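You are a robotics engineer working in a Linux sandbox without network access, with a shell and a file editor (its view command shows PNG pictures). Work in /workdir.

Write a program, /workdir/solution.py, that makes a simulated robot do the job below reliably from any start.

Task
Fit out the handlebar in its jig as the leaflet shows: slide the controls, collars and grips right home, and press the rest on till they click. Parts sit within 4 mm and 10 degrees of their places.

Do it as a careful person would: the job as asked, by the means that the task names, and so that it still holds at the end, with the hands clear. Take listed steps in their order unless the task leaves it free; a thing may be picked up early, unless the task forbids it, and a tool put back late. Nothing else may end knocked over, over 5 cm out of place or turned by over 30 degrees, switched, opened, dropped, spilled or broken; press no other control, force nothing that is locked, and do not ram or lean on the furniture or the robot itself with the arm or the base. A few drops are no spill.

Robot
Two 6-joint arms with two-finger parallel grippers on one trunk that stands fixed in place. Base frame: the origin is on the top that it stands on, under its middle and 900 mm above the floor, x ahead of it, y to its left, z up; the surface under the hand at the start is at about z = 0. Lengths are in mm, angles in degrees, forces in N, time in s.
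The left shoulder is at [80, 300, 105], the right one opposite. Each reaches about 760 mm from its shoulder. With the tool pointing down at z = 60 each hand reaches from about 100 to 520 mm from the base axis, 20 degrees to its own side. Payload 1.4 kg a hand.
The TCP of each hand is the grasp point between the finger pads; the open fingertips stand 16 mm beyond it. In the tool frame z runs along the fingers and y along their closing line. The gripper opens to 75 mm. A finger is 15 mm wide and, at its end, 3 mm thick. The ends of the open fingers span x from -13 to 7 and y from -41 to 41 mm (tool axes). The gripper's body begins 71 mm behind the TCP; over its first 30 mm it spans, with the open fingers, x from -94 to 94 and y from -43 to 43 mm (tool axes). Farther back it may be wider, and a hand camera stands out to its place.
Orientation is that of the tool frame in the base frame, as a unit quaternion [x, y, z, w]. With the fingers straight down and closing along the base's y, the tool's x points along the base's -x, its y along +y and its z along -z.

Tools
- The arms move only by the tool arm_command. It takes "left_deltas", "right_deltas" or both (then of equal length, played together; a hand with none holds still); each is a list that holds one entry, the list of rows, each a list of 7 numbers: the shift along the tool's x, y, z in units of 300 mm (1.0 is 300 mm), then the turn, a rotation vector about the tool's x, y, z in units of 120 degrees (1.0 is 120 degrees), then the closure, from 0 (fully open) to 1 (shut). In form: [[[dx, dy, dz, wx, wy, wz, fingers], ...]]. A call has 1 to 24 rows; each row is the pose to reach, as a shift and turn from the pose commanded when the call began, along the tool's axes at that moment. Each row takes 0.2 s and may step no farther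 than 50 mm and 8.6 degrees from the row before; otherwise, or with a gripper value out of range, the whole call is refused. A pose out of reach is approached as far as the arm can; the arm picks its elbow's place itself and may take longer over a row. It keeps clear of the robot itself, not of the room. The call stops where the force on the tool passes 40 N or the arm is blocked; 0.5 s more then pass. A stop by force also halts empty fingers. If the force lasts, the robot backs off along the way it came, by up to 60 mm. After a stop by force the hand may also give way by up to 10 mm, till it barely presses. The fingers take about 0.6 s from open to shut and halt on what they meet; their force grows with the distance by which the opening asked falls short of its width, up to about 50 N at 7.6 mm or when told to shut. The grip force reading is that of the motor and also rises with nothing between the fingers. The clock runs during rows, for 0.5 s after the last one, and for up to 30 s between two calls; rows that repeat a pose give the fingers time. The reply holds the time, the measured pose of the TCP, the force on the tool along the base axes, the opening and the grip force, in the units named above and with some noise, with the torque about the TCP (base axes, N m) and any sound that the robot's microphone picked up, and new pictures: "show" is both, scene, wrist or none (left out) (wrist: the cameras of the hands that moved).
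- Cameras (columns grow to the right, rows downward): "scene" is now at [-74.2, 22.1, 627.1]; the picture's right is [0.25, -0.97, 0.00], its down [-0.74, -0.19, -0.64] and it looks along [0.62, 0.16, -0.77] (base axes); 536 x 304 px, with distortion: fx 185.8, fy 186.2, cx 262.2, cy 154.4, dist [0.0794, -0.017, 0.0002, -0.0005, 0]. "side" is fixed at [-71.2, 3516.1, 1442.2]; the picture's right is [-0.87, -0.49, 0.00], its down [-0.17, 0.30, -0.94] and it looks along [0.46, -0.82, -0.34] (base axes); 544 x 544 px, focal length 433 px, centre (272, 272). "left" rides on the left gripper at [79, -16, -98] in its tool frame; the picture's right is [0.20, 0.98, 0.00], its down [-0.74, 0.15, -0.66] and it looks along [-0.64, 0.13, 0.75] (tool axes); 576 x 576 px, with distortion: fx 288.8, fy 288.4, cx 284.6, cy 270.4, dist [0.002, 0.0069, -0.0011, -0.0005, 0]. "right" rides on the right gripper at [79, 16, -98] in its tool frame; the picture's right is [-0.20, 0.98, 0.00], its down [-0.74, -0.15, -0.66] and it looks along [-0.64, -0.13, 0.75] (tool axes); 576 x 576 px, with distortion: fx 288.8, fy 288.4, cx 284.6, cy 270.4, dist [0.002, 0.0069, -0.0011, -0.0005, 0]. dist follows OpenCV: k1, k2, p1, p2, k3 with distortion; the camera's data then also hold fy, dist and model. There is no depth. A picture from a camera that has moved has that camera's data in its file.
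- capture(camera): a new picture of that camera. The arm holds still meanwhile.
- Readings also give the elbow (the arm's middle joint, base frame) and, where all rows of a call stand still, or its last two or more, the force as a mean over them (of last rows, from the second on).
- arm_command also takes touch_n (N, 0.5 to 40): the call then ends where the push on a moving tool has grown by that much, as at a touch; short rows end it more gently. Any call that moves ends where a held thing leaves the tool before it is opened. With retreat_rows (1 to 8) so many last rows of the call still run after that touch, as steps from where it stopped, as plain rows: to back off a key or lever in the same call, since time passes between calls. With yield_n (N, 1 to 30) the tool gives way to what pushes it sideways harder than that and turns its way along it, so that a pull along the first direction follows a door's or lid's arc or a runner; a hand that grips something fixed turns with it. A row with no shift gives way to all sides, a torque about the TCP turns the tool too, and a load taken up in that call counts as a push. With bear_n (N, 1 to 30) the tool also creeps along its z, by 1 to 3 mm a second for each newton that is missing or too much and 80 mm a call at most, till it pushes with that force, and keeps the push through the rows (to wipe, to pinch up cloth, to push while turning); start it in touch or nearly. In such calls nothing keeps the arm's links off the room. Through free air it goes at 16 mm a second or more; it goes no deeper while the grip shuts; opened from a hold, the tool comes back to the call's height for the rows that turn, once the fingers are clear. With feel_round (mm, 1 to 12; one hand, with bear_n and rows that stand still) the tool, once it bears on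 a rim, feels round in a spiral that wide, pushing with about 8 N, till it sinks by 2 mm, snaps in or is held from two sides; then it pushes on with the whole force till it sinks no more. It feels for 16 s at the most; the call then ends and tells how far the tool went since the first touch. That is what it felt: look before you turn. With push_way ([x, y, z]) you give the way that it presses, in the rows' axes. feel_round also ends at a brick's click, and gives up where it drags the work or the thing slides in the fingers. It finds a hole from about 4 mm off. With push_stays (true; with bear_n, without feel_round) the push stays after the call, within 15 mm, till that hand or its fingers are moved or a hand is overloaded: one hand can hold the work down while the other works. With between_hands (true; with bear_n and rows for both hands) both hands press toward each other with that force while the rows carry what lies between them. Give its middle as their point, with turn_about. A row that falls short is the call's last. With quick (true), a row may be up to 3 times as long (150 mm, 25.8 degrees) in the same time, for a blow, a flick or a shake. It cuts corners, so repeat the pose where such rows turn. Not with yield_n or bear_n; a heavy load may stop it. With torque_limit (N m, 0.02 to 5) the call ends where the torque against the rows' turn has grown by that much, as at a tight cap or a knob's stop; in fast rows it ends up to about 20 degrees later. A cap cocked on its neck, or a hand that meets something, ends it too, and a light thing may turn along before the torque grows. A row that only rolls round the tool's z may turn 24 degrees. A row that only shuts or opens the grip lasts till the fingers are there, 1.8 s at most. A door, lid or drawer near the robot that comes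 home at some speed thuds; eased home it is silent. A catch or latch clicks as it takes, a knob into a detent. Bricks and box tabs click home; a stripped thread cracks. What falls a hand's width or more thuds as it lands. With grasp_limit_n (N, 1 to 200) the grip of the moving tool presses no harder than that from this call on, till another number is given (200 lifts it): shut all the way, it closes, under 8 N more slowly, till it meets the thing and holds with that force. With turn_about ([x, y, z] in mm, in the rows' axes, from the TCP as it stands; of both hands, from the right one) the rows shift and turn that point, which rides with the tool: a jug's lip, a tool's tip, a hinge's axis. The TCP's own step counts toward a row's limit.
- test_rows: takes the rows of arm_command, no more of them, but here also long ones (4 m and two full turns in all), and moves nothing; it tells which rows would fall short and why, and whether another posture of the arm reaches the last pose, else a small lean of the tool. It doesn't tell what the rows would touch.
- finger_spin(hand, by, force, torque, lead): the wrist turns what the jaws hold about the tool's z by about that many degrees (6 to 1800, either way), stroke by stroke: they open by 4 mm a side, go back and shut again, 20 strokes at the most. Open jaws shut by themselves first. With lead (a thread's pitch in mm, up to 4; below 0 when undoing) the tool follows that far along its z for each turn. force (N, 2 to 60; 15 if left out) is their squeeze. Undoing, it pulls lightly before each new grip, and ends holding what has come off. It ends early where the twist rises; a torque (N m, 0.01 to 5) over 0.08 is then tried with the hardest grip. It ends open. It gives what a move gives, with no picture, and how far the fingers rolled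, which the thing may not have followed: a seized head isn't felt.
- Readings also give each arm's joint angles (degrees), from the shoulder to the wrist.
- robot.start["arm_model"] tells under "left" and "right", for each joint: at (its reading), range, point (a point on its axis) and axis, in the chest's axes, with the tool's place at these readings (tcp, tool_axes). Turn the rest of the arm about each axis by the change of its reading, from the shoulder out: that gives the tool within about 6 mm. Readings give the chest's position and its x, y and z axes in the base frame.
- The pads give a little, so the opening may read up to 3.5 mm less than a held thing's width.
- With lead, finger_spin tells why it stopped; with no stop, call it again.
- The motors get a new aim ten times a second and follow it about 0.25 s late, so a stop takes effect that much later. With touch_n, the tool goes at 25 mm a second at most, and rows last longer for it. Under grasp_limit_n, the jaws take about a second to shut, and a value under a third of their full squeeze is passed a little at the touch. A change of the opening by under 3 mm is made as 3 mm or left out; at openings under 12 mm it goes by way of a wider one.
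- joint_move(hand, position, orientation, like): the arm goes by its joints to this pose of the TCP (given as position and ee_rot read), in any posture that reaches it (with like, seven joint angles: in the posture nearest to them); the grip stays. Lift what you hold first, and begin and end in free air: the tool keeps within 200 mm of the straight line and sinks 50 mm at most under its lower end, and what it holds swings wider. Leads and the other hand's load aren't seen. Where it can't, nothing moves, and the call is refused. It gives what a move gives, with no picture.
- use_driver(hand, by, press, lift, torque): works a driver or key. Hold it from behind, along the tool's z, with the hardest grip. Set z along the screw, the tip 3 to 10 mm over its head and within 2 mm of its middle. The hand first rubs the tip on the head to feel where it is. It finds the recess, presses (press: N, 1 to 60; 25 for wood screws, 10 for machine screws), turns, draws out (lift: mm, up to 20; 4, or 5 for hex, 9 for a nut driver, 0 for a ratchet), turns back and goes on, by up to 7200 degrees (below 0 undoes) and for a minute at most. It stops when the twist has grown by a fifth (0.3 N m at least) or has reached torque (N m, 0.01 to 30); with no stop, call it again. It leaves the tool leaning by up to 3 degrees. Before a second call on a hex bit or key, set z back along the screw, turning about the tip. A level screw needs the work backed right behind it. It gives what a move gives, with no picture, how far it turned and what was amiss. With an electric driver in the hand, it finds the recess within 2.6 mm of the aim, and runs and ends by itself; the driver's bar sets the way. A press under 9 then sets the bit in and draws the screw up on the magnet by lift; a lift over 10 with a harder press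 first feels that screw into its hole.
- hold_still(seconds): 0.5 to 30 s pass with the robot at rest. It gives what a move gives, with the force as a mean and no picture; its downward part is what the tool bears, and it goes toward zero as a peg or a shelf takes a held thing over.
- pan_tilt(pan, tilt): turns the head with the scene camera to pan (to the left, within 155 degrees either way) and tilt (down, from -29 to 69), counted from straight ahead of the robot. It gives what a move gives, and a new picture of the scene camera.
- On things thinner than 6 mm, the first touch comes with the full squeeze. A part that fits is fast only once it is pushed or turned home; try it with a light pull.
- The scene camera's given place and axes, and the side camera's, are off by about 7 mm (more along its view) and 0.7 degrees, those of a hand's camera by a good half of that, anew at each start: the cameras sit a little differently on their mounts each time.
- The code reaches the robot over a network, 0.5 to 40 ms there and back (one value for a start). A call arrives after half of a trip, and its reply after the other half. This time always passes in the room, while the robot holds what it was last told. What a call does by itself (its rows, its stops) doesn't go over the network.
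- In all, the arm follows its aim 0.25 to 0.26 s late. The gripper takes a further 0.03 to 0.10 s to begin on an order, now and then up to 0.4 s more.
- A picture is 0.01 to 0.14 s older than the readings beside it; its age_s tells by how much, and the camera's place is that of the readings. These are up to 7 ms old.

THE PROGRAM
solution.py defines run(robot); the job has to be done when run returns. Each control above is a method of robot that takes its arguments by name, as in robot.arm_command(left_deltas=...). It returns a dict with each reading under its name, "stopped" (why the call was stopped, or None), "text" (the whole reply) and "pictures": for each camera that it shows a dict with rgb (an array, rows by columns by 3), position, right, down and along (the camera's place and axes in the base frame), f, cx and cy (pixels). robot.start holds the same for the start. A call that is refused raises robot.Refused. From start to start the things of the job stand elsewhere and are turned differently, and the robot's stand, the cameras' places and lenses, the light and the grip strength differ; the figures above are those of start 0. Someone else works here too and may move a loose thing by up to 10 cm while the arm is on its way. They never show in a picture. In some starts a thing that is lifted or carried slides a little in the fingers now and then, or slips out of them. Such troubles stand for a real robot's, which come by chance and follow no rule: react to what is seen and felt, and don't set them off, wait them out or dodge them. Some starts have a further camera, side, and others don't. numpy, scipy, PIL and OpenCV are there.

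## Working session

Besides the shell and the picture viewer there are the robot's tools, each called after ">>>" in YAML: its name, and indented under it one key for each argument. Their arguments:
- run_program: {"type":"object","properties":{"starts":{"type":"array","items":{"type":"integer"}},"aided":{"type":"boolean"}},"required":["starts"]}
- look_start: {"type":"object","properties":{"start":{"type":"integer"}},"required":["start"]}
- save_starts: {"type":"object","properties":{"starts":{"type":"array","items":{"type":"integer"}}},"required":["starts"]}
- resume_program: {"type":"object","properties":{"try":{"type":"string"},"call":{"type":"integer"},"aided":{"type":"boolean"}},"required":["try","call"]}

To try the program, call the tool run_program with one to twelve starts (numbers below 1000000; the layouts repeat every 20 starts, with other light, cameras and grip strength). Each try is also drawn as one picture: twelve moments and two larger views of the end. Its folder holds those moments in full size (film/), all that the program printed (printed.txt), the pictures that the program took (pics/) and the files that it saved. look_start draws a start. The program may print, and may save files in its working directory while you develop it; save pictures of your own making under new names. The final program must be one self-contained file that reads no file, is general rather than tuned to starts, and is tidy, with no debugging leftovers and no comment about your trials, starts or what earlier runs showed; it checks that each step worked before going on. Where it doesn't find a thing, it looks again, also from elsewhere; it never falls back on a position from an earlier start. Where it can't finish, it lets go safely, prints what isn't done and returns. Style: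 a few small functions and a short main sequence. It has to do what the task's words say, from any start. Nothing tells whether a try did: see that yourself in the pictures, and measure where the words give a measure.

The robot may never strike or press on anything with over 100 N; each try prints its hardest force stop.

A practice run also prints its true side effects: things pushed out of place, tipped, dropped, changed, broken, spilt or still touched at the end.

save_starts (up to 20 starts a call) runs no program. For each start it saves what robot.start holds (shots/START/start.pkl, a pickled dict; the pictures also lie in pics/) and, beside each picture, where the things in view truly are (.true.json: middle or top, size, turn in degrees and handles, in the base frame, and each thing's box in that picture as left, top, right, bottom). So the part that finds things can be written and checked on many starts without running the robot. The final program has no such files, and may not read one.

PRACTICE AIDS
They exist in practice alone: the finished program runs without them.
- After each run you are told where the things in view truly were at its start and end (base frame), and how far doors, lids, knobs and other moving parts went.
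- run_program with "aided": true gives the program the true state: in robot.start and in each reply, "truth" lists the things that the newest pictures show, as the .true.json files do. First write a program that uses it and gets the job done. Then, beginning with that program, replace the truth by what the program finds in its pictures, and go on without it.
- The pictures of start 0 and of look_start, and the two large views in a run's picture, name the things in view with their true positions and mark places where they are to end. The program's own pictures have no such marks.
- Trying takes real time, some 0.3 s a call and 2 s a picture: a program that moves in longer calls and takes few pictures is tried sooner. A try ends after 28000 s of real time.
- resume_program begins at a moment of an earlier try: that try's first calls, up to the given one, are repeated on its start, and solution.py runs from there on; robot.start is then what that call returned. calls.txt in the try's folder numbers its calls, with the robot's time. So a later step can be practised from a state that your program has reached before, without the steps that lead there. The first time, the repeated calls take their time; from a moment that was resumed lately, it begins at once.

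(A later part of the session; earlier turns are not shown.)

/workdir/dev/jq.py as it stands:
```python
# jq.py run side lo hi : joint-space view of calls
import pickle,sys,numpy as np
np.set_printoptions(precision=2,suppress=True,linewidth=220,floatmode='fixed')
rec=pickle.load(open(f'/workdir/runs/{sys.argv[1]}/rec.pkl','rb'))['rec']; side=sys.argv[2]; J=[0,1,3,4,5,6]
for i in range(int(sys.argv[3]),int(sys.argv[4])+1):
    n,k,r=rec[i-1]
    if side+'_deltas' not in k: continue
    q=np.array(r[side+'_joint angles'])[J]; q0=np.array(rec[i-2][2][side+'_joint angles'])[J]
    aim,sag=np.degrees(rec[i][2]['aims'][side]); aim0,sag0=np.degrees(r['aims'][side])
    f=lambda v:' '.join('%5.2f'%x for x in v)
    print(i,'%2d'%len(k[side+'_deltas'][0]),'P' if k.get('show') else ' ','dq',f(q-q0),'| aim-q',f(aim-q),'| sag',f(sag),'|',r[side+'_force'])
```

```bash
cd /workdir; cat src/f_job.py src/g_main.py
```

```text
# ---------------------------------------------------------------- moving among the things

HOVER = 32           # height over its hold from which the hand comes down on a part
LOOKOUTS = [(-25, 170, 81, -75, 30), (-30, 100, 111, -10, 22), (-20, 230, 96, 0, 20), (-15, 300, 55, -10, 15)]


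def station(arm, x, y, z, yaw, lean):
    """A pose of the tool; y and yaw count toward the arm's own side."""
    return pose((x, y * arm.outward, z)) @ pointing(yaw * arm.outward, lean)


def obstacles(parts, but):
    return cKDTree(np.concatenate([carry(T, shape.skin) for shape, T in scenery(parts, but)]))


def before_leaflet(points):
    return AHEAD + (points[..., 2] - MAT) / 5 - points[..., 0]


def motor_gap(arm, T):
    """The gap between the leaflet and the motor that stands out from the wrist, away from the arm's foot."""
    away = (carry(T, WRIST) - carry(arm.base, arm.foot[:3, 3])) * (1, 1, 0)
    motor = carry(T, WRIST) + 54 * unit(away - away @ T[:3, 2] * T[:3, 2])
    return before_leaflet(motor) - 36 if LEAFLET[0] - 30 < motor[1] < LEAFLET[1] + 30 else np.inf


def clearances(arm, tools, opening, tree):
    """For each tool pose the least gap, up to 20 mm, between the hand with what it holds and anything else."""
    solids = hand(opening) + [(CAMERA, arm.mount)] + ([(arm.held.shape, arm.hold)] if arm.held else [])
    points = np.concatenate([carry(T, shape.skin[::7 if shape is PALM else 2]) for shape, T in solids])
    points = np.array([carry(T, points) for T in tools])
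    gaps = tree.query(points, distance_upper_bound=20)[0], points[..., 2] - MAT, before_leaflet(points)
    return np.minimum(np.min(gaps, axis=(0, 2)), [motor_gap(arm, T) for T in tools]).clip(max=20)


def travel(arm, goal, parts):
    """Takes the tool to the goal by the first way that is clear: direct, or up, over and down."""
    def over(q, height, ahead):
        T = arm.tool(q)
        return arm.joints(pose((min(T[0, 3], ahead), T[1, 3], max(T[2, 3], height)), T[:3, :3]), q)
    end, tree, ways = arm.joints(goal), obstacles(parts, arm.held), []
    for height, ahead in [(height, x) for height in (MAT, -20, 20, 50, 80, 110) for x in (AHEAD, 70)]:
        stops = [arm.q, over(arm.q, height, ahead), over(end, height, ahead), end]
        path = np.concatenate([arm.line(first, last) for first, last in zip(stops, stops[1:])])
        tools = np.array([arm.tool(q) for q in path])
        gaps = clearances(arm, tools, max(arm.opening, arm.asked), tree)
        wanted = np.min([gaps[i] + norm(tools[:, :3, 3] - tools[i, :3, 3], axis=1) / 4 for i in (0, -1)], 0).clip(max=18)
        ways.append((np.maximum(wanted - 1 - gaps, 0).sum(), gaps, path))
        if ways[-1][0] == 0:
            break
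    _, gaps, path = min(ways, key=lambda way: way[0])
    if gaps.min() < min(gaps[0], gaps[-1], 8) - 3:
        raise Setback("there is no clear way for the hand")
    arm.follow(path, np.where(gaps < 17, 12, 30))


def withdraw(arm):
    arm.move(shifted(arm.tool(), UP * 25 - arm.tool()[:3, 2] * 15))


def park(arms, parts):
    for arm in arms:
        goal = arm.base @ station(arm, 230, 340, 180, -20, 20)
        if not arm.held and norm(between(arm.tool(), goal)[:3]) > 30:
            travel(arm, goal, parts)


# ---------------------------------------------------------------- finding everything

def locate(arm):
    """Looks for the jig from high up, from one place after another. Returns the view that shows it."""
    arm.move(arm.base @ station(arm, 230, 300, 190, 0, 20), pace=25)
    for y in (50, 170, -40, 290):
        arm.move(arm.base @ station(arm, 215, y, 205, -20, 25), pace=30)
        view = View(arm)
        find_jig(arm, view)
        if arm.located:
            see_jig(arm, view, [])
            return view
    raise Setback("the jig is not to be seen")


def tour(arm, parts, aside=0):
    views = [] if arm.located else [locate(arm)]
    for x, y, *rest in LOOKOUTS:
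        travel(arm, station(arm, x + aside, y + aside, *rest), parts)
        views.append(look(arm, parts))
    park([arm], parts)
    return views


def survey(arms, parts):
    """Finds the parts whose places aren't known, the coloured ones first; for any that is missing it looks again."""
    views = []
    for aside in (0, 35):
        views += [view for arm in arms for view in tour(arm, parts, aside)]
        for part in sorted(parts, key=lambda part: np.ptp(part.colours[0]) < 0.1):
            if part.pose is None and not find(part, views, parts, 0) and aside:
                find(part, views, parts, 180)
        if all(part.pose is not None for part in parts):
            return


# ---------------------------------------------------------------- picking

def plan_hold(arm, part, parts):
    """The hold, its width and the part's final pose that leave the most room at both ends, and a view of the part."""
    def room(T, away, opening, force):
        leeway = min(arm.leeway(T, force), arm.leeway(shifted(T, away))) - 2
        return min(leeway, clearances(arm, [T, shifted(T, away)], opening, tree).min()) if leeway > 0 else 0

    def in_view(T):
        eye = inv(T @ arm.mount)
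        blockers = [(shape, eye @ at) for shape, at in scenery(parts, part)]
        return 1 - hidden(carry(eye @ part.pose, part.shape.skin[::5]), blockers).mean()
    tree, plans, part.pose = obstacles(parts, part), [], part.levelled()
    for rank, (hold, width) in enumerate(choices := part.choices()):
        first = min(room(part.pose @ hold, UP * HOVER, gape(width, 16), np.zeros(3)), 7)
        first *= in_view(shifted(part.pose @ hold, UP * HOVER)) * (0.2 + in_view(part.pose @ hold))
        for spin in range(0, 360, 30) if part.round and first > 0 else [0]:
            home = part.home @ turn("z", spin)
            second = min(room(home @ hold, -part.way * (part.entry + 15), gape(width, 8), part.way * 28 * part.clicks), 5)
            if first > 0 and second > 0:
                plans.append((np.log(first * second) - rank / len(choices) / 2 - (spin > 0), hold, width, home))
    if not plans:
        part.pose = part.pose if part.engaged() else None
        raise Setback(f"there is no room to take the {part.name}")
    return max(plans, key=lambda plan: plan[0])[1:]


def reach_for(arm, part, hold, parts):
    """Brings the open fingers round the part. They come down only once they are seen to be right above it."""
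    travel(arm, shifted(part.pose @ hold, UP * HOVER), parts)
    for _ in range(3):
        if not see_part(arm, part, part.levelled(), part.unsure(7, 10), parts):
            part.pose = part.pose if part.engaged() else None
            raise Setback(f"the {part.name} is not where it was")
        above = shifted(part.pose @ hold, UP * HOVER)
        off = norm(between(arm.tool(), above)[:3])
        if off > 2.5:
            arm.move(above, pace=6)
        if off < 10:
            break
    for attempt in range(3):
        arm.move(part.pose @ hold, pace=6, shake=1.3 * (attempt > 1))
        see_part(arm, part, part.levelled(), part.unsure(2.5, 3), parts)
        if norm(between(arm.tool(), part.pose @ hold)[:3]) < 2:
            break


def pick(arm, part, parts):
    hold, arm.width, part.home = plan_hold(arm, part, parts)
    arm.work, arm.asked = part, gape(arm.width, 16)
    reach_for(arm, part, hold, parts)
    arm.grip(arm.width - 2.5 if part.soft else 0)
    if abs(arm.opening - arm.width + 1.5) > 4:
        raise Setback(f"the fingers missed the {part.name}")
    arm.held, arm.hold = part, inv(arm.tool()) @ part.pose
    arm.hold[1, 3] = inv(hold)[1, 3]
    if not part.engaged():
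        part.taken_at = part.pose
        arm.move(shifted(arm.tool(), UP * HOVER))
    look(arm, parts)


# ---------------------------------------------------------------- fitting

def align(arm, target, parts):
    """Brings the held part to the target in free air, by eye."""
    part = arm.held
    for attempt in range(4):
        arm.move(target @ inv(arm.hold), pace=6, shake=1.5 * (attempt > 0))
        look(arm, parts)
        miss = carry(part.pose, part.nose) - carry(target, part.nose)
        if norm(np.cross(miss, part.way)) < 1 and norm(between(part.pose, target)[3:]) < 0.035:
            return


def pushing(arm, target, force, pace, shake=0.0):
    """The course that takes the held part toward the target, pushing with this force."""
    return {arm: arm.course(arm.way_to(target @ inv(arm.hold)), pace, force, shake)}


def thread(arm, part, parts):
    """Puts the held part over the bar's end. Later tries feel their way down across the end, a little to each side."""
    aim = np.array([(0, 0, 1.5, -1.5, 3, -3)[part.tries % 6], 0, -0.8 * (part.shape in (COLLAR, GRIP, CAP))])
    on, sweep = shifted(part.before_home(max(part.entry - 4, 1)), aim), UP * 4 * (part.tries > 0)
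    align(arm, shifted(part.before_home(part.entry + 7), aim + sweep), parts)
    if part.tries:
        play(pushing(arm, shifted(on, sweep), 2 * part.way, 6))
        play(pushing(arm, shifted(on, -sweep), 2 * part.way, 0.7))
    play(pushing(arm, on, 2 * part.way, 6, shake=1.6), wait=2)


def insert(arm, part, parts):
    """Dips a corner of the held part past the socket's rim, draws it against the rim's wall and sets the part level."""
    def dipped(corner):
        slope, nose = np.minimum(1.5 / foot, 0.1) * corner, carry(part.home, part.nose)
        return pose(nose + UP * (RIM - 1.5)) @ twist((0, 0, 0, -slope[1], slope[0], 0)) @ pose(-nose) @ part.home

    def room(corner):
        T = shifted(dipped(corner), UP * 6) @ inv(arm.hold)
        return min(arm.leeway(T) - 3, clearances(arm, [T], arm.opening, tree)[0])
    foot, tree = part.shape.skin[part.shape.skin[:, 2] < part.nose[2] + 0.1, :2].max(0), obstacles(parts, part)
    corner = sorted([(1, 1), (1, -1), (-1, 1), (-1, -1)], key=room, reverse=True)[part.tries % 4]
    T, wall = dipped(corner), np.r_[corner, 0] * (-1 if part.shape is COVER else 1)
    align(arm, shifted(T, UP * 11 - 2 * wall), parts)
    play(pushing(arm, shifted(T, -2 * wall), -UP, 3), wait=1)
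    play(pushing(arm, shifted(T, wall), 2.2 * wall - 2 * UP, 4, shake=1.5))
    play(pushing(arm, part.before_home(1.2), wall - 4 * UP, 3, shake=1.6), wait=1)


def engage(arm, part, parts):
    """Gets the held part on the bar or into its socket."""
    travel(arm, part.before_home(part.entry + 20) @ inv(arm.hold), parts)
    look(arm, parts)
    for _ in range(6):
        (thread if part.on_bar else insert)(arm, part, parts)
        part.tries += 1
        look(arm, parts)
        if part.engaged():
            return
    raise Setback(f"the {part.name} does not go on")


def slide(arm, part, parts):
    """Slides the held part along the bar till it is home, pushing harder where it sticks."""
    force = 2
    while force < 13:
        left = part.shortfall()
        goal = max(left - (14 if left > part.entry - 10 else 48), 0)
        force = force if goal else max(force, 5)
        play(pushing(arm, part.before_home(goal), force * part.way, 8, shake=1.5 * (force > 2)), wait=2)
        look(arm, parts)
        if not goal and part.shortfall() < 1.8:
            return
        if not goal or part.shortfall() > (left + goal) / 2:
            force += 2.5
    if not part.seated():
        raise Setback(f"the {part.name} sticks on the bar")


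def clicked(step):
    return sum(part.heard for part in step) >= sum(part.clicks for part in step)


def bear(arms, force):
    """Pushes the held parts on from where the joints stand. The arms stop by themselves at what they can't bear."""
    with suppress(Setback):
        play({arm: arm.course([arm.q], 6 if force else 15, force * arm.held.way) for arm in arms}, wait=2)


def press(arms, step):
    """Presses the held parts harder and harder till they click, and lets the arms unbend again."""
    for force in (11, 16, 21, 26, 31, 36):
        if not clicked(step):
            bear(arms, force)
    bear(arms, 0)
    bear(arms, 0)


def let_go(arm, part, parts):
    """Opens the fingers, draws back, and looks where the part sits."""
    arm.release()
    withdraw(arm)
    see_part(arm, part, part.levelled(), part.unsure(2.5, 3), parts)


def fit(arms, step, parts):
    """Fits the parts of a step, one for each of these arms, going on from wherever they are."""
    for arm, part in zip(arms, step):
        if not arm.held:
            pick(arm, part, parts)
        if not part.engaged():
            engage(arm, part, parts)
    if step[0].clicks:
        press(arms, step)
    else:
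        slide(arms[0], step[0], parts)
    for arm, part in zip(arms, step):
        part.pose = part.home
        let_go(arm, part, parts)
        part.fitted = clicked(step) and part.seated()
    if not all(part.fitted for part in step):
        raise Setback(f"the {step[0].name} is not home")


# ---------------------------------------------------------------- the job

def hand_for(part, arms):
    """The arm that holds the part, else the one at its end of the bar, else the one on whose side it lies."""
    side = -part.way[1] if part.on_bar else carry(inv(arms[0].base), part.pose[:3, 3])[1]
    return max(arms, key=lambda arm: (arm.held is part, arm.outward * side))


def recover(arm, parts):
    """Frees the hand after a setback. It keeps hold of a part, and stays where that part is already on."""
    arm.stand()
    if arm.held:
        with suppress(Setback):
            look(arm, parts)
    if not arm.held:
        arm.grip(max(arm.asked, gape(arm.width, 10)))
    if not (arm.held and arm.held.engaged()):
        withdraw(arm)


def persist(arms, step, parts):
    """Does one step, and after a setback goes on from how things stand. Returns whether it is done."""
    team = []
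    for _ in range(6):
        try:
            for arm in team:
                recover(arm, parts)
            if any(part.pose is None for part in step):
                park(arms, parts)
                survey([arm for arm in arms if not arm.held], parts)
            if any(part.pose is None for part in step):
                print(f"The {step[0].name} is not to be found.")
                return False
            team = [hand_for(part, arms) for part in step]
            park([arm for arm in arms if arm not in team], parts)
            fit(team, step, parts)
            return True
        except Setback as setback:
            print(f"Setback: {setback}.")
    return False


def put_away(arm, parts):
    """Frees the hand of a part that could not be fitted: it stays on the jig, or goes back to where it lay."""
    recover(arm, parts)
    if arm.held and not arm.held.engaged():
        travel(arm, shifted(arm.held.taken_at, UP * HOVER) @ inv(arm.hold), parts)
        align(arm, shifted(arm.held.taken_at, UP * 15), parts)
        arm.move(arm.held.taken_at @ inv(arm.hold), pace=4)
    if arm.held:
        arm.release()
        withdraw(arm)


def run(robot):
    arms, parts = [Arm(robot, side) for side in ("right", "left")], leaflet()
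    try:
        survey(arms, parts)
        if not all(persist(arms, step, parts) for step in steps(parts)):
            for arm in arms:
                put_away(arm, parts)
        park(arms, parts)
    except Setback as setback:
        print(f"Giving up: {setback}.")
    missing = [part.name for part in parts if not part.fitted]
    print("Not fitted: " + ", ".join(missing) if missing else "All parts are fitted.")
```

```bash
cd /workdir; cat dev/hooks.py dev/full.py mk.sh; ls; ls dev | tr '\n' ' '
```

```text
# ================= dev hooks
import pickle, time, traceback
np.set_printoptions(precision=1, suppress=True, linewidth=220)
LOG = open('log.txt', 'w'); REC = []; FITS = []; CALL = [0]; LAST = {'r': {}}; ARMS = {}; TRUTH = {}
_print = print
def log(*a): _print(f'[{CALL[0]}]', *a, file=LOG, flush=True)
SHAPES = {id(v): k for k, v in list(globals().items()) if isinstance(v, Shape)}; SHAPES.update({id(v): k for k, v in FINGERS.items()})
class Spy:
    def __init__(s, robot): s.robot, s.start, s.Refused = robot, robot.start, robot.Refused
    def __getattr__(s, name):
        def call(**kw):
            CALL[0] += 1
            t = time.time(); r = getattr(s.robot, name)(**kw); LAST['r'] = r; r['wall'] = (t, time.time())
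            r['aims'] = {k: (a.aim.copy(), a.sag.copy()) for k, a in ARMS.items()}
            REC.append((name, kw, {k: ({c: {a: b for a, b in p.items() if a != 'rgb'} for c, p in v.items()} if k == 'pictures' else v) for k, v in r.items()}))
            extra = [l for l in r['text'].split('\n') if l.strip() and not l.startswith(('time', 'left_', 'right_', 'chest', 'head pan', 'left joints', 'right joints', 'stops so far'))]
            if extra or name != 'arm_command': log('TEXT', name[:5], ' | '.join(extra)[:130], 'F', r['left_force'], r['right_force'])
            if CALL[0] % 100 == 0: dump()
            return r
        return call
_init = Arm.__init__
def init(s, robot, side): _init(s, robot, side); ARMS[side] = s
Arm.__init__ = init
_fit = Picture.fit
def fit_(s, group, guess, spread, others):
    out = _fit(s, group, guess, spread, others); nm = lambda g: [(SHAPES.get(id(a), 'GRIP'), T) for a, T in g]
    if not LAST.get('finding'): FITS.append(dict(call=CALL[0], group=nm(group), guess=guess, spread=spread, others=nm(others), out=out))
    return out
Picture.fit = fit_
def v6(T):
    v = between(np.eye(4), T); return np.r_[v[:3], np.degrees(v[3:])]
def truth(part):
    key = part.name.split()[-1]
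    c = [t for t in LAST['r'].get('truth') or [] if key in t['name'] and (key not in ('grip', 'display') or t['name'].split()[-1] == key)]
    c.sort(key=lambda t: norm(np.array(t['centre']) - [250, 70, 94] - part.pose[:3, 3]))
    if not c: return ''
    sk = carry(part.pose, part.shape.skin); mid = (sk.min(0) + sk.max(0)) / 2
    return f"true-est {np.array(c[0]['centre']) - [250, 70, 94] - mid} yaw {c[0]['yaw']} tilt {c[0]['tilt']}"
def tell(arm, part, tag):
    qs = ' '.join(('j' if f['group'][0][0] == 'JIG' else '') + '%d' % (100 * f['out'][2]) for f in FITS[-5:] if f['call'] == CALL[0])
    rel = np.r_[part.pose[:3, 3] - part.home[:3, 3], v6(pose(R=part.pose[:3, :3] @ part.home[:3, :3].T))[3:]]
    log(f"{tag} {part.name} q {qs} rel", rel, 'tcp', carry(inv(part.pose), arm.tool()[:3, 3]), 'f', arm.force, 'op', arm.opening, truth(part))
def wrap(name, after=None, before=None):
    f = globals()[name]
    def g(*a, **k):
        if before: before(*a, **k)
        try: out = f(*a, **k)
        except Setback as e: log('SETBACK in', name, e); raise
        if after: after(out, *a, **k)
        return out
    globals()[name] = g
wrap('see_held', lambda out, arm, *a: tell(arm, arm.held, 'held'))
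wrap('see_part', lambda out, arm, part, *a: tell(arm, part, 'seen' if out else 'UNSEEN'))
def found(out, part, *a):
    LAST['finding'] = False
    if not out: return log('MISSING', part.name)
    e = min((part.pose[:2, 3] - np.subtract(v, (250, 70)) for k, v in KNOWN.items() if k == part.name or 'signal' in k and 'signal' in part.name), key=norm)
    log('found', part.name, e, round((heading(part.pose) - heading(part.home) + 180) % 360 - 180))
wrap('find', found, lambda *a: LAST.update(finding=True))
wrap('plan_hold', lambda out, arm, part, parts: log('PLAN', part.name, arm.side, 't', LAST['r'].get('time'), 'lean', round(np.degrees(np.arccos(-out[0][2, 2]))), 'yaw', [round(np.degrees(np.arctan2(-T[0, 1], T[1, 1]))) for T in (part.pose @ out[0], out[2] @ out[0])], out[1]))
for _n in ('pick', 'thread', 'slide', 'press', 'let_go', 'insert', 'recover', 'survey', 'park', 'inspect', 'put_away'):
    if _n in globals(): wrap(_n, None, None if _n == 'park' else lambda *a, _n=_n: log('>>', _n))
def print(*a):
    log('PRINT', *a)
    if not str(a[0]).startswith('Setback'): _print(*a)
def dump():
    pickle.dump(dict(rec=REC, fits=FITS), open('rec.pkl', 'wb'))
KNOWN = {'light switch': (386, 102), 'bell': (378, 212), 'throttle': (320, -200), 'brake lever': (290, 292), 'right collar': (240, -204), 'left collar': (240, 308), 'right grip': (382, -254),
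         'left grip': (382, 358), 'right end cap': (240, -252), 'left end cap': (240, 356), 'display': (378, 158), 'cover': (308, -276), 'key': (360, -174), 'lamp': (379, 267), 'right signal': (336, -142), 'left signal': (388, -142)}
main = globals().get('run')
def run(robot):
    t0 = time.process_time()
    try: experiment(Spy(robot))
    except Exception: log(traceback.format_exc()); _print(traceback.format_exc()[-200:])
    log('END cpu', time.process_time() - t0, 'time', LAST['r'].get('time')); dump()
def which(robot): return int(round(robot.start['left_position'][2] * 10 + robot.start['right_position'][2] * 10))
def experiment(robot): main(robot)
#!/bin/bash
cd /workdir; cat src/[a-g]_*.py > dev/core.py
if [ -n "$1" ]; then cat dev/core.py dev/hooks.py dev/$1.py > solution.py; else cat src/*.py > solution.py; fi
python -m py_compile solution.py
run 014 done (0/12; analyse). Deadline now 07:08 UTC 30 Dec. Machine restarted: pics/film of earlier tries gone
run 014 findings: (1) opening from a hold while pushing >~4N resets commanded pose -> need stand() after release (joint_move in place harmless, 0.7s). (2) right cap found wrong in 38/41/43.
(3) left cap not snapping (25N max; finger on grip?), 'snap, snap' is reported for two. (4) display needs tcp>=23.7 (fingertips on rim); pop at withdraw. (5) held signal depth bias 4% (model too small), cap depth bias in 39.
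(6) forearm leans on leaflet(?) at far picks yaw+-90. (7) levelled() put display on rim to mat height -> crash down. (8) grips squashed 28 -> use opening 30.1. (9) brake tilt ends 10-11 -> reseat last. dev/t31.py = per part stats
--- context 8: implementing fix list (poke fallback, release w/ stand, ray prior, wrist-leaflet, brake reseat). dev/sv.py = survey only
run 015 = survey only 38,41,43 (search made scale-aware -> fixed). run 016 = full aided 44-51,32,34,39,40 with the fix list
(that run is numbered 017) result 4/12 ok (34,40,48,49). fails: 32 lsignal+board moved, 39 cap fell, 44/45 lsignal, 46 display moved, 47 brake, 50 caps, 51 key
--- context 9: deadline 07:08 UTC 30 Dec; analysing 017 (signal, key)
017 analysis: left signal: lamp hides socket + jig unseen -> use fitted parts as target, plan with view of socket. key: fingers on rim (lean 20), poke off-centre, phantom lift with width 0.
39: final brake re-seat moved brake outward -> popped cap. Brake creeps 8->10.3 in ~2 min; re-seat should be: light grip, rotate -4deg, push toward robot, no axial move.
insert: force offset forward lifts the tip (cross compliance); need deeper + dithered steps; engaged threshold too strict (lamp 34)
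__pycache__
dev
mk.sh
pics
runs
shots
solution.py
src
start0
ba.py ba1.pkl ba2.pkl ba3.pkl cam1.pkl cam2.pkl cams3.pkl core.py crop.py dry.py e1.py e2.py e3.py e4.py e5.py e6.py ed.py ex1.py ex2.py ex3.py ex4.py fing.pkl fing.py full.py hooks.py jl.py jq.py lg.sh lib0.py m0.png m1.png model0.py model1.py montage.py o.png o2.png rp.py s0_left.png s0_right.png s0_scene.png s10_left.png s10_right.png s10_scene.png s11_left.png s11_right.png s11_scene.png s12_left.png s12_right.png s12_scene.png s13_left.png s13_right.png s13_scene.png s14_left.png s14_right.png s14_scene.png s15_left.png s15_right.png s15_scene.png s16_left.png s16_right.png s16_scene.png s17_left.png s17_right.png s17_scene.png s18_left.png s18_right.png s18_scene.png s19_left.png s19_right.png s19_scene.png s1_left.png s1_right.png s1_scene.png s2_left.png s2_right.png s2_scene.png s3_left.png s3_right.png s3_scene.png s4_left.png s4_right.png s4_scene.png s5_left.png s5_right.png s5_scene.png s6_left.png s6_right.png s6_scene.png s7_left.png s7_right.png s7_scene.png s8_left.png s8_right.png s8_scene.png s9_left.png s9_right.png s9_scene.png scene.py sim.py smoke.py src_v1 src_v2 src_v3 src_v4 sv sv.py t1.py t10.py t11.py t12.py t13.py t14.py t15.py t16.py t17.py t18.py t19.py t2.py t20.py t21.py t22.py t23.py t24.py t25.py t26.py t27.py t28.py t29.py t3.py t30.py t31.py t32.py t33.py t34.py t35.py t36.py t37.py t38.py t39.py t4.py t40.py t41.py t42.py t43.py t44.py t45.py t46.py t47.py t48.py t5.py t6.py t7.py t8.py t9.py tools.py view.py vis.py 
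```

```bash
cd /workdir; ls runs | tr '\n' ' '; cat dev/lg.sh; W=210 dev/lg.sh 017_start46 335 400 | grep -v "TEXT joint F" | head -70
```

```text
002_start1 003_start0 004_start0 005_start0 005_start3 006_start0 007_start0 007_start2 007_start5 008_start0 008_start2 009_start0 009_start2 010_start0 010_start1 010_start2 010_start3 011_start10 011_start11 011_start12 011_start13 011_start14 011_start15 011_start16 011_start4 011_start6 011_start7 011_start8 011_start9 012_start20 012_start21 012_start22 012_start23 012_start24 012_start25 012_start26 012_start27 012_start28 012_start29 012_start30 012_start31 013_start32 013_start33 013_start34 013_start35 013_start36 013_start37 013_start38 013_start39 013_start40 013_start41 013_start42 013_start43 014_start32 014_start33 014_start34 014_start35 014_start36 014_start37 014_start38 014_start39 014_start40 014_start41 014_start42 014_start43 015_start38 015_start41 015_start43 017_start32 017_start34 017_start39 017_start40 017_start44 017_start45 017_start46 017_start47 017_start48 017_start49 017_start50 017_start51 #!/bin/bash
# lg.sh run lo hi [step]
awk -v lo=$2 -v hi=$3 '{n=$1; gsub(/[][]/,"",n); if (n+0>=lo && n+0<=hi) print}' /workdir/runs/$1/log.txt | grep -v -E "survey|TEXT stops so far: [0-9]+$" | sed 's/light switch/switch/; s/brake lever/brake/; s/right /R/; s/left /L/; s/  */ /g; s/\[ /[/g; s/true-est/d/; s/\.0 tilt/ t/; s/yaw //' | cut -c1-${W:-190}
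[336] MISSING display
[354] found display [-57.1 19.6] 0
[354] >> pick
[354] PLAN display Lt 700.7 lean 20 [-90, -90] 49.6
[357] seen display q j60 83 rel [65.7 106.4 -94.1 0.1 -0. 0.2] tcp [-3.2 7.7 65.2] f [0.1 1.5 3.6] op 65.9 d [-0.7 1.6 0.2] -89 t 0
[361] SETBACK in pick the hand met something on its way
[361] PRINT Setback: the hand met something on its way.
[361] >> recover
[364] >> pick
[364] PLAN display Lt 720.6 lean 20 [-90, -90] 49.6
[366] seen display q j57 81 rel [64.2 106.4 -94.5 0.1 0.2 0.6] tcp [-1.7 8.6 62.8] f [-0.7 2.2 3. ] op 65.9 d [0.8 1.6 0.6] -89 t 0
[370] SETBACK in pick the hand met something on its way
[370] PRINT Setback: the hand met something on its way.
[370] >> recover
[373] >> pick
[373] PLAN display Lt 735.3 lean 10 [-89, -90] 49.6
[376] seen display q j74 84 rel [64.5 106.7 -94. 0.1 -0.1 0.8] tcp [-1.7 10.3 69.8] f [0.7 1.1 3.3] op 65.9 d [0.5 1.3 0.2] -89 t 0
[379] seen display q j72 83 rel [64.4 106.7 -94. 0.1 -0.1 0.9] tcp [-2. 10.5 69.4] f [0.5 1.8 3. ] op 65.9 d [0.6 1.3 0.1] -89 t 0
[382] seen display q j75 82 rel [64.3 106.9 -93.9 0.1 -0.1 0.9] tcp [-2. 10.6 69.2] f [-0.6 0.9 4.1] op 65.9 d [0.7 1.1 0. ] -89 t 0
[386] SETBACK in pick the hand met something on its way
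[386] PRINT Setback: the hand met something on its way.
[386] >> recover
[389] >> pick
[389] PLAN display Lt 759.6 lean 10 [-89, -90] 49.6
[391] SETBACK in pick the hand met something on its way
[391] PRINT Setback: the hand met something on its way.
[391] >> recover
[394] >> pick
[394] PLAN display Lt 767.8 lean 10 [-89, -90] 49.6
[396] SETBACK in pick the hand met something on its way
[396] PRINT Setback: the hand met something on its way.
[396] >> put_away
[396] >> recover
[399] >> put_away
[399] >> recover
```

```bash
cd /workdir; grep -n "brake" runs/017_start47/log.txt | cut -c1-220 | head -30; grep -n "SETBACK\|PRINT" runs/017_start47/log.txt | cut -c1-200 | head
```

```text
16:[24] found brake lever [-0.1  0.1] 0
77:[118] PLAN brake lever left t 267.3 lean 36 yaw [-90, -90] 58.2
78:[120] seen brake lever q j72 66 rel [ 42.3 138.7 -54.4   0.6   6.7  -0.3] tcp [ 5.6  9.8 39.8] f [ 0.1 -0.2  1. ] op 74.4 true-est [-0.4 -0.1  0.7] yaw -89.0 tilt 6
79:[123] seen brake lever q 69 rel [ 41.6 136.9 -54.4   1.2   7.4  -0.5] tcp [12.8  9.4  9.3] f [-0.5 -0.1  1.9] op 74.4 true-est [0.3 1.8 0.7] yaw -89.0 tilt 6
80:[126] held brake lever q j75 70 69 rel [ 45.  138.9 -25.5   0.7   7.2   0.4] tcp [13.2  8.5  9.7] f [-0.6 -0.7 -3.2] op 58.8 true-est [-0.9  0.4  0.9] yaw -88.0 tilt 6
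86:[130] SETBACK in see_held the brake lever slipped out of the fingers
88:[151] MISSING brake lever
89:[169] MISSING brake lever
90:[169] MISSING brake lever
91:[169] PRINT The brake lever is not to be found.
98:[177] PRINT Not fitted: brake lever, right collar, left collar, right grip, left grip, right end cap, left end cap, display, cover, key, lamp, right signal, left signal
83:[128] PRINT Setback: the hand was stopped.
86:[130] SETBACK in see_held the brake lever slipped out of the fingers
91:[169] PRINT The brake lever is not to be found.
98:[177] PRINT Not fitted: brake lever, right collar, left collar, right grip, left grip, right end cap, left end cap, display, cover, key, lamp, right signal, left signal
```

```bash
cd /workdir; sed -n 77,98p runs/017_start47/log.txt | cut -c1-220; cat dev/rp.py | head -60; ls runs/017_start47 runs/017_start47/pics | head -30; cat dev/t40.py
```

```text
[118] PLAN brake lever left t 267.3 lean 36 yaw [-90, -90] 58.2
[120] seen brake lever q j72 66 rel [ 42.3 138.7 -54.4   0.6   6.7  -0.3] tcp [ 5.6  9.8 39.8] f [ 0.1 -0.2  1. ] op 74.4 true-est [-0.4 -0.1  0.7] yaw -89.0 tilt 6
[123] seen brake lever q 69 rel [ 41.6 136.9 -54.4   1.2   7.4  -0.5] tcp [12.8  9.4  9.3] f [-0.5 -0.1  1.9] op 74.4 true-est [0.3 1.8 0.7] yaw -89.0 tilt 6
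[126] held brake lever q j75 70 69 rel [ 45.  138.9 -25.5   0.7   7.2   0.4] tcp [13.2  8.5  9.7] f [-0.6 -0.7 -3.2] op 58.8 true-est [-0.9  0.4  0.9] yaw -88.0 tilt 6
[127] TEXT arm_c stopped in row 5 (left hand): the held thing left the tool; the commanded pose is now the measured one F [2.1, -0.4, 0.9] [-0.8, 0.9, -1.3]
[128] TEXT joint  F [0.1, -1.4, -0.9] [-0.1, 1.1, 0.0]
[128] PRINT Setback: the hand was stopped.
[128] >> recover
[129] TEXT joint  F [0.0, 0.6, -0.1] [0.4, 0.6, -0.5]
[130] SETBACK in see_held the brake lever slipped out of the fingers
[133] >> survey
[151] MISSING brake lever
[169] MISSING brake lever
[169] MISSING brake lever
[169] PRINT The brake lever is not to be found.
[169] >> put_away
[169] >> recover
[170] TEXT joint  F [0.1, 0.3, -0.4] [-0.2, -0.4, 0.9]
[172] >> put_away
[172] >> recover
[173] TEXT joint  F [0.5, -0.3, 0.4] [-1.1, 1.9, -2.6]
[177] PRINT Not fitted: brake lever, right collar, left collar, right grip, left grip, right end cap, left end cap, display, cover, key, lamp, right signal, left signal
# helpers for recorded runs: Run(name).shot(call) / .picture(call) / .fits ; CLI: rp.py out scale cols [-f] run:call[:x0,y0,x1,y1] ...
import pickle,sys,os,glob
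exec(open('/workdir/dev/core.py').read()); np.set_printoptions(precision=1,suppress=True,linewidth=220)
def v6(T):
    v = between(np.eye(4), T); return np.r_[v[:3], np.degrees(v[3:])]
def shapes(g): return [((FINGERS[n] if n in FINGERS else globals()[n]),T) for n,T in g if n is not None]
class Run:
    def __init__(s,name):
        s.dir=f'/workdir/runs/{name}'; d=pickle.load(open(s.dir+'/rec.pkl','rb')); s.rec,s.fits=d['rec'],d['fits']
        files=sorted((f for f in glob.glob(s.dir+'/pics/*.png') if not os.path.basename(f).startswith('000')),key=lambda f:(int(os.path.basename(f).split('_')[0]),f))
        calls=[(i+1,c) for i,(n,k,r) in enumerate(s.rec) for c in sorted(r.get('pictures') or {})]
        s.files=dict(zip(calls,files)); s.side={i:c for i,c in calls}
        if len(calls)!=len(files): print('pics',len(files),'calls',len(calls))
    def shot(s,call,side=None):
        side=side or s.side[call]; return dict(s.rec[call-1][2]['pictures'][side],rgb=cv2.imread(s.files[call,side])[...,::-1].copy())
    def picture(s,call,side=None): return Picture(s.shot(call,side))
def overlay(P,items,sc,box=None):
    x0,y0,x1,y1=box or (0,0,*P.size); im=cv2.resize(P.rgb[y0:y1,x0:x1,::-1],None,fx=sc,fy=sc,interpolation=cv2.INTER_CUBIC)
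    for group,T,others,col in items:
        pts,_=P.visible(group,T,others)
        for u,v in (P.project(carry(T,pts))-(x0,y0)+0.5)*sc: cv2.circle(im,(int(u),int(v)),0 if sc<1.5 else 1,col,-1)
    return im[::-1,::-1].copy()
def sheet(out,ims,cols):
    H=max(i.shape[0] for i in ims); W=max(i.shape[1] for i in ims); ims=[cv2.copyMakeBorder(i,0,H-i.shape[0],0,W-i.shape[1],0) for i in ims]
    while len(ims)%cols: ims.append(np.zeros_like(ims[0]))
    cv2.imwrite(out,np.vstack([np.hstack(ims[r:r+cols]) for r in range(0,len(ims),cols)]))
if __name__=='__main__':
    a=sys.argv[1:]; fit='-f' in a; a=[x for x in a if x!='-f']; runs={}; ims=[]; box=None
    for spec in a[3:]:
        p=spec.split(':')
        if p[0]: name=p[0]
        R=runs.get(name) or runs.setdefault(name,Run(name)); call=int(p[1])
        if len(p)>2: box=tuple(map(int,p[2].split(',')))
        items=[(shapes(f['group']),f['out'][0],shapes(f['others']),(0,255,255) if f['group'][0][0]=='JIG' else (255,0,255)) for f in R.fits if f['call']==call and fit]
        im=overlay(R.picture(call),items,float(a[1]),box); cv2.putText(im,f'{name[-2:]}:{call}',(3,14),0,0.5,(0,255,255),1); ims.append(im)
    sheet(a[0],ims,int(a[2]))
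runs/017_start47:
calls.txt
film
film.png
log.txt
pics
printed.txt
rec.pkl
solution.py

runs/017_start47/pics:
000_left.json
000_left.png
000_right.json
000_right.png
000_scene.json
000_scene.png
000_side.json
000_side.png
004_right.json
004_right.png
006_right.json
006_right.png
009_right.json
009_right.png
012_right.json
012_right.png
014_right.json
014_right.png
020_left.json
# t40.py run side key lo hi : per call tool reading, force, opening, truth of a part
import pickle,sys,numpy as np
np.set_printoptions(precision=1,suppress=True,linewidth=220,floatmode='fixed')
rec=pickle.load(open(f'/workdir/runs/{sys.argv[1]}/rec.pkl','rb'))['rec']; side,key=sys.argv[2:4]
for i in range(int(sys.argv[4]),int(sys.argv[5])+1):
    n,k,r=rec[i-1]
    t=[(x['centre'],x['yaw'],x['tilt']) for x in r.get('truth') or [] if key in x['name']]
    print(i,n[:3],len(k.get(side+'_deltas',[[]])[0]),'P' if k.get('show') else ' ',np.array(r[side+'_position']),'F',np.array(r[side+'_force']),'M',r[side+'_moment'],'op',r[side+'_opening'],r.get('heard') or '',(r['stopped'] or '')[-40:],t if k.get('show') else '')
```

```bash
cd /workdir; W=210 dev/lg.sh 017_start46 322 340 | grep -v "TEXT joint F" | head; python dev/t40.py 017_start46 left display 354 372; python dev/jq.py 017_start46 left 356 362
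```

```text
[336] MISSING display
354 arm 6   [230.1 355.9 186.3] F [0.5 1.0 1.7] M [0.02, -0.01, 0.03] op 65.9   
355 arm 20   [317.9 177.6  77.2] F [ 1.9  4.0 10.3] M [-0.29, 0.47, -0.18] op 65.8   
356 joi 0   [318.0 178.4  77.9] F [-0.2  2.3  4.2] M [-0.21, 0.2, -0.08] op 65.9   
357 arm 2 P [317.9 178.5  78.0] F [0.1 1.5 3.6] M [-0.16, 0.13, -0.05] op 65.9   [([321.0, 178.0, 19.0], -89.0, 0), ([308.0, -276.0, 21.0], -90.0, 0)]
358 arm 7   [317.8 177.7  76.9] F [0.5 2.9 7.5] M [-0.14, 0.28, -0.12] op 65.9   
359 joi 0   [318.1 178.2  77.8] F [1.2 1.8 4.9] M [-0.19, 0.2, -0.06] op 65.9   
360 arm 12   [318.5 184.1  61.3] F [ 1.7 10.0 23.1] M [-0.74, 1.13, -0.53] op 65.8   
361 joi 0   [318.9 185.5  63.3] F [0.8 1.8 6.9] M [-0.32, 0.38, -0.19] op 65.8   
362 joi 0   [318.9 186.1  63.8] F [-0.7  1.3  3.9] M [-0.29, 0.33, -0.13] op 65.8   
363 arm 3   [318.9 186.3  63.9] F [0.4 2.2 4.0] M [-0.3, 0.26, -0.09] op 65.8   
364 arm 10   [319.8 190.4 102.0] F [-0.2 -0.3 -2.4] M [0.04, -0.06, 0.03] op 65.9   
365 arm 9   [319.3 179.4  75.5] F [-1.8  1.6  2.6] M [-0.12, 0.2, -0.07] op 65.9   
366 arm 2 P [319.4 179.3  75.5] F [-0.7  2.2  3.0] M [-0.08, 0.18, -0.03] op 65.9   [([321.0, 178.0, 19.0], -89.0, 0), ([308.0, -276.0, 21.0], -90.0, 0)]
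367 arm 7   [319.5 180.7  72.5] F [0.6 3.1 6.1] M [-0.16, 0.21, -0.14] op 65.9   
368 joi 0   [319.7 181.5  73.3] F [-0.4  0.2  2.7] M [-0.13, 0.12, -0.08] op 65.9   
369 arm 11   [319.0 185.4  59.8] F [ 3.2 11.3 24.0] M [-0.96, 1.21, -0.58] op 65.7   
370 joi 0   [319.2 186.6  61.8] F [0.2 2.9 5.9] M [-0.39, 0.36, -0.18] op 65.8   
371 joi 0   [319.6 187.3  62.1] F [0.7 1.5 4.1] M [-0.3, 0.32, -0.15] op 65.8   
372 arm 3   [319.5 187.4  62.2] F [0.4 2.4 3.1] M [-0.32, 0.28, -0.12] op 65.8   
357  2 P dq  0.00  0.00  0.00  0.00  0.00  0.00 | aim-q  0.10  0.00  0.10 -0.20  0.00  0.10 | sag -0.03 -0.14 -0.12 -0.11 -0.22 -0.31 | [0.1, 1.5, 3.6]
358  7   dq  0.00  0.00  0.20 -0.20  0.00  0.10 | aim-q  0.00  0.00  0.00  0.00  0.00  0.00 | sag -0.03 -0.14 -0.12 -0.11 -0.22 -0.31 | [0.5, 2.9, 7.5]
360 12   dq -0.70  0.00  3.90 -4.30  0.60  0.00 | aim-q  0.00  0.00  0.00  0.00  0.00  0.00 | sag -0.03 -0.14 -0.12 -0.11 -0.22 -0.31 | [1.7, 10.0, 23.1]
```

```bash
cd /workdir; python dev/rp.py dev/o.png 1 2 017_start46:357 :366 017_start47:126 :130; ls runs/017_start46/film
```

```text
00_0s.png
01_24s.png
02_46s.png
03_118s.png
04_155s.png
05_195s.png
06_246s.png
07_312s.png
08_394s.png
09_542s.png
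10_671s.png
11_786s.png
```

View /workdir/dev/o.png

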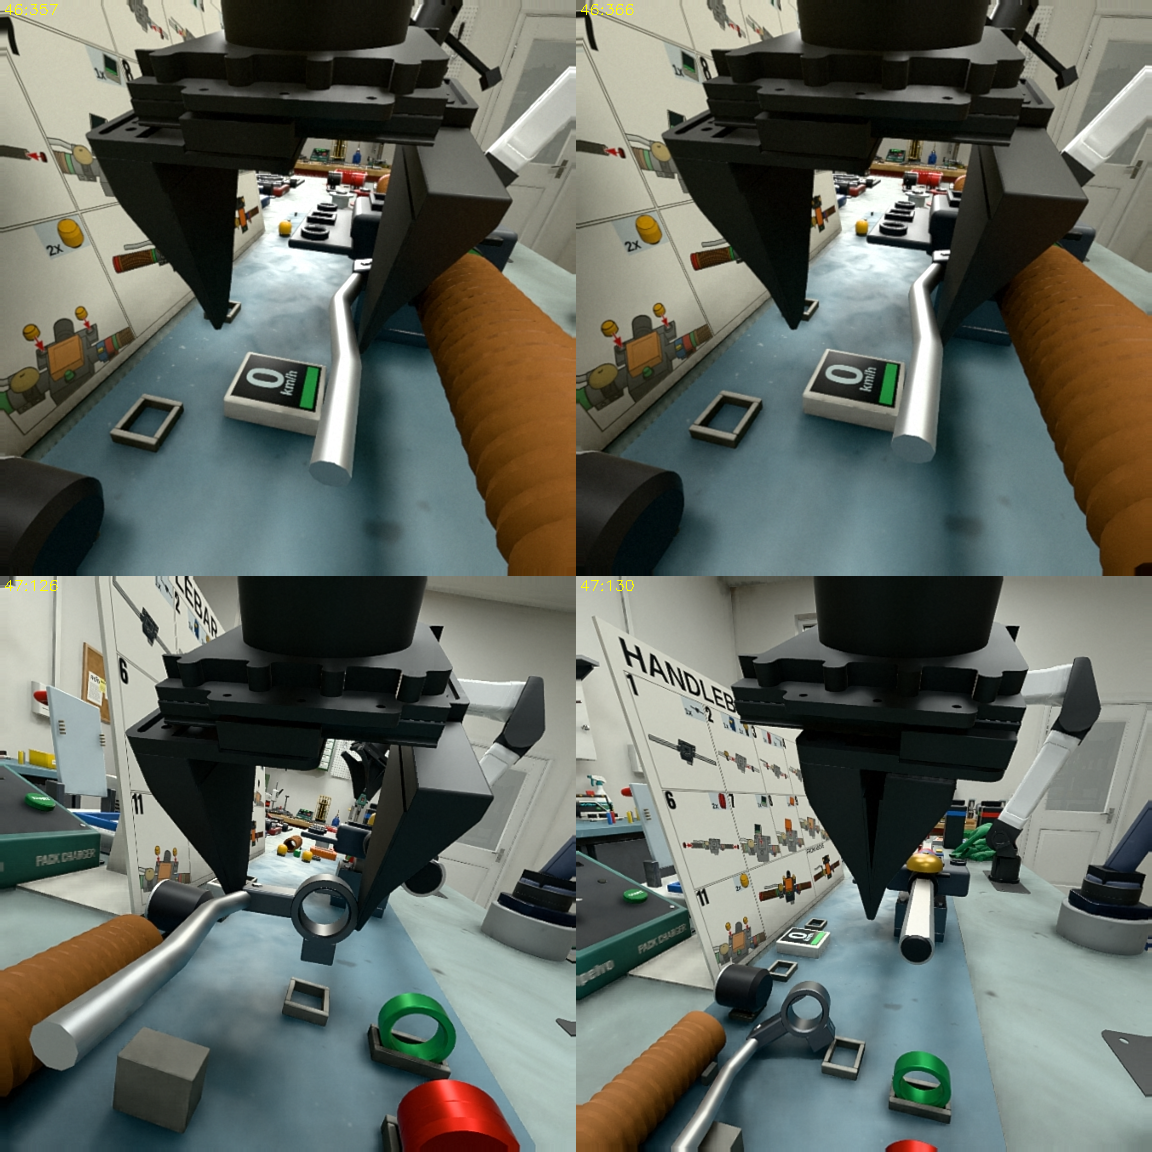

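```bash
cd /workdir; for r in runs/01[2347]_start*; do grep -H "left the tool\|slipped\|is not where\|MISSING" $r/log.txt 2>/dev/null | grep -v SETBACK | sed 's/runs\///; s/\/log.txt//; s/the commanded pose.*//; s/TEXT arm_c//' | cut -c1-120 | head -6; done
```

```text
012_start25:[20] MISSING brake lever
014_start40:[20] MISSING brake lever
017_start32:[223]  stopped in row 2 (right hand): the held thing left the tool; 
017_start32:[266]  stopped in row 2 (left hand): the held thing left the tool; 
017_start34:[213]  stopped in row 1 (right hand): the held thing left the tool; 
017_start34:[256]  stopped in row 2 (left hand): the held thing left the tool; 
017_start39:[211]  stopped in row 3 (right hand): the held thing left the tool; 
017_start39:[212] TEXT joint stopped (right hand): the held thing left the tool; 
017_start39:[221]  stopped in row 1 (right hand): the held thing left the tool; 
017_start39:[230]  stopped in row 2 (right hand): the held thing left the tool; 
017_start39:[244]  stopped in row 2 (right hand): the held thing left the tool; 
017_start39:[288]  stopped in row 2 (left hand): the held thing left the tool; 
017_start40:[202]  stopped in row 2 (right hand): the held thing left the tool; 
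017_start40:[245]  stopped in row 2 (left hand): the held thing left the tool; 
017_start44:[228]  stopped in row 2 (left hand): the held thing left the tool; 
017_start44:[699] PRINT Setback: the left signal is not where it was.
017_start45:[201]  stopped in row 2 (right hand): the held thing left the tool; 
017_start45:[210]  stopped in row 3 (right hand): the held thing left the tool; 
017_start46:[314] PRINT Setback: the display is not where it was.
017_start46:[336] MISSING display
017_start47:[127]  stopped in row 5 (left hand): the held thing left the tool; 
017_start47:[151] MISSING brake lever
017_start47:[169] MISSING brake lever
017_start47:[169] MISSING brake lever
017_start48:[208]  stopped in row 2 (right hand): the held thing left the tool; 
017_start48:[252]  stopped in row 2 (left hand): the held thing left the tool; 
017_start48:[266]  stopped in row 2 (left hand): the held thing left the tool; 
017_start49:[132] PRINT Setback: the brake lever is not where it was.
017_start49:[254]  stopped in row 2 (right hand): the held thing left the tool; 
017_start49:[294]  stopped in row 2 (left hand): the held thing left the tool; 
017_start50:[111] PRINT Setback: the brake lever is not where it was.
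017_start50:[224]  stopped in row 2 (right hand): the held thing left the tool; 
017_start50:[234]  stopped in row 2 (right hand): the held thing left the tool; 
017_start51:[206]  stopped in row 2 (right hand): the held thing left the tool; 
```

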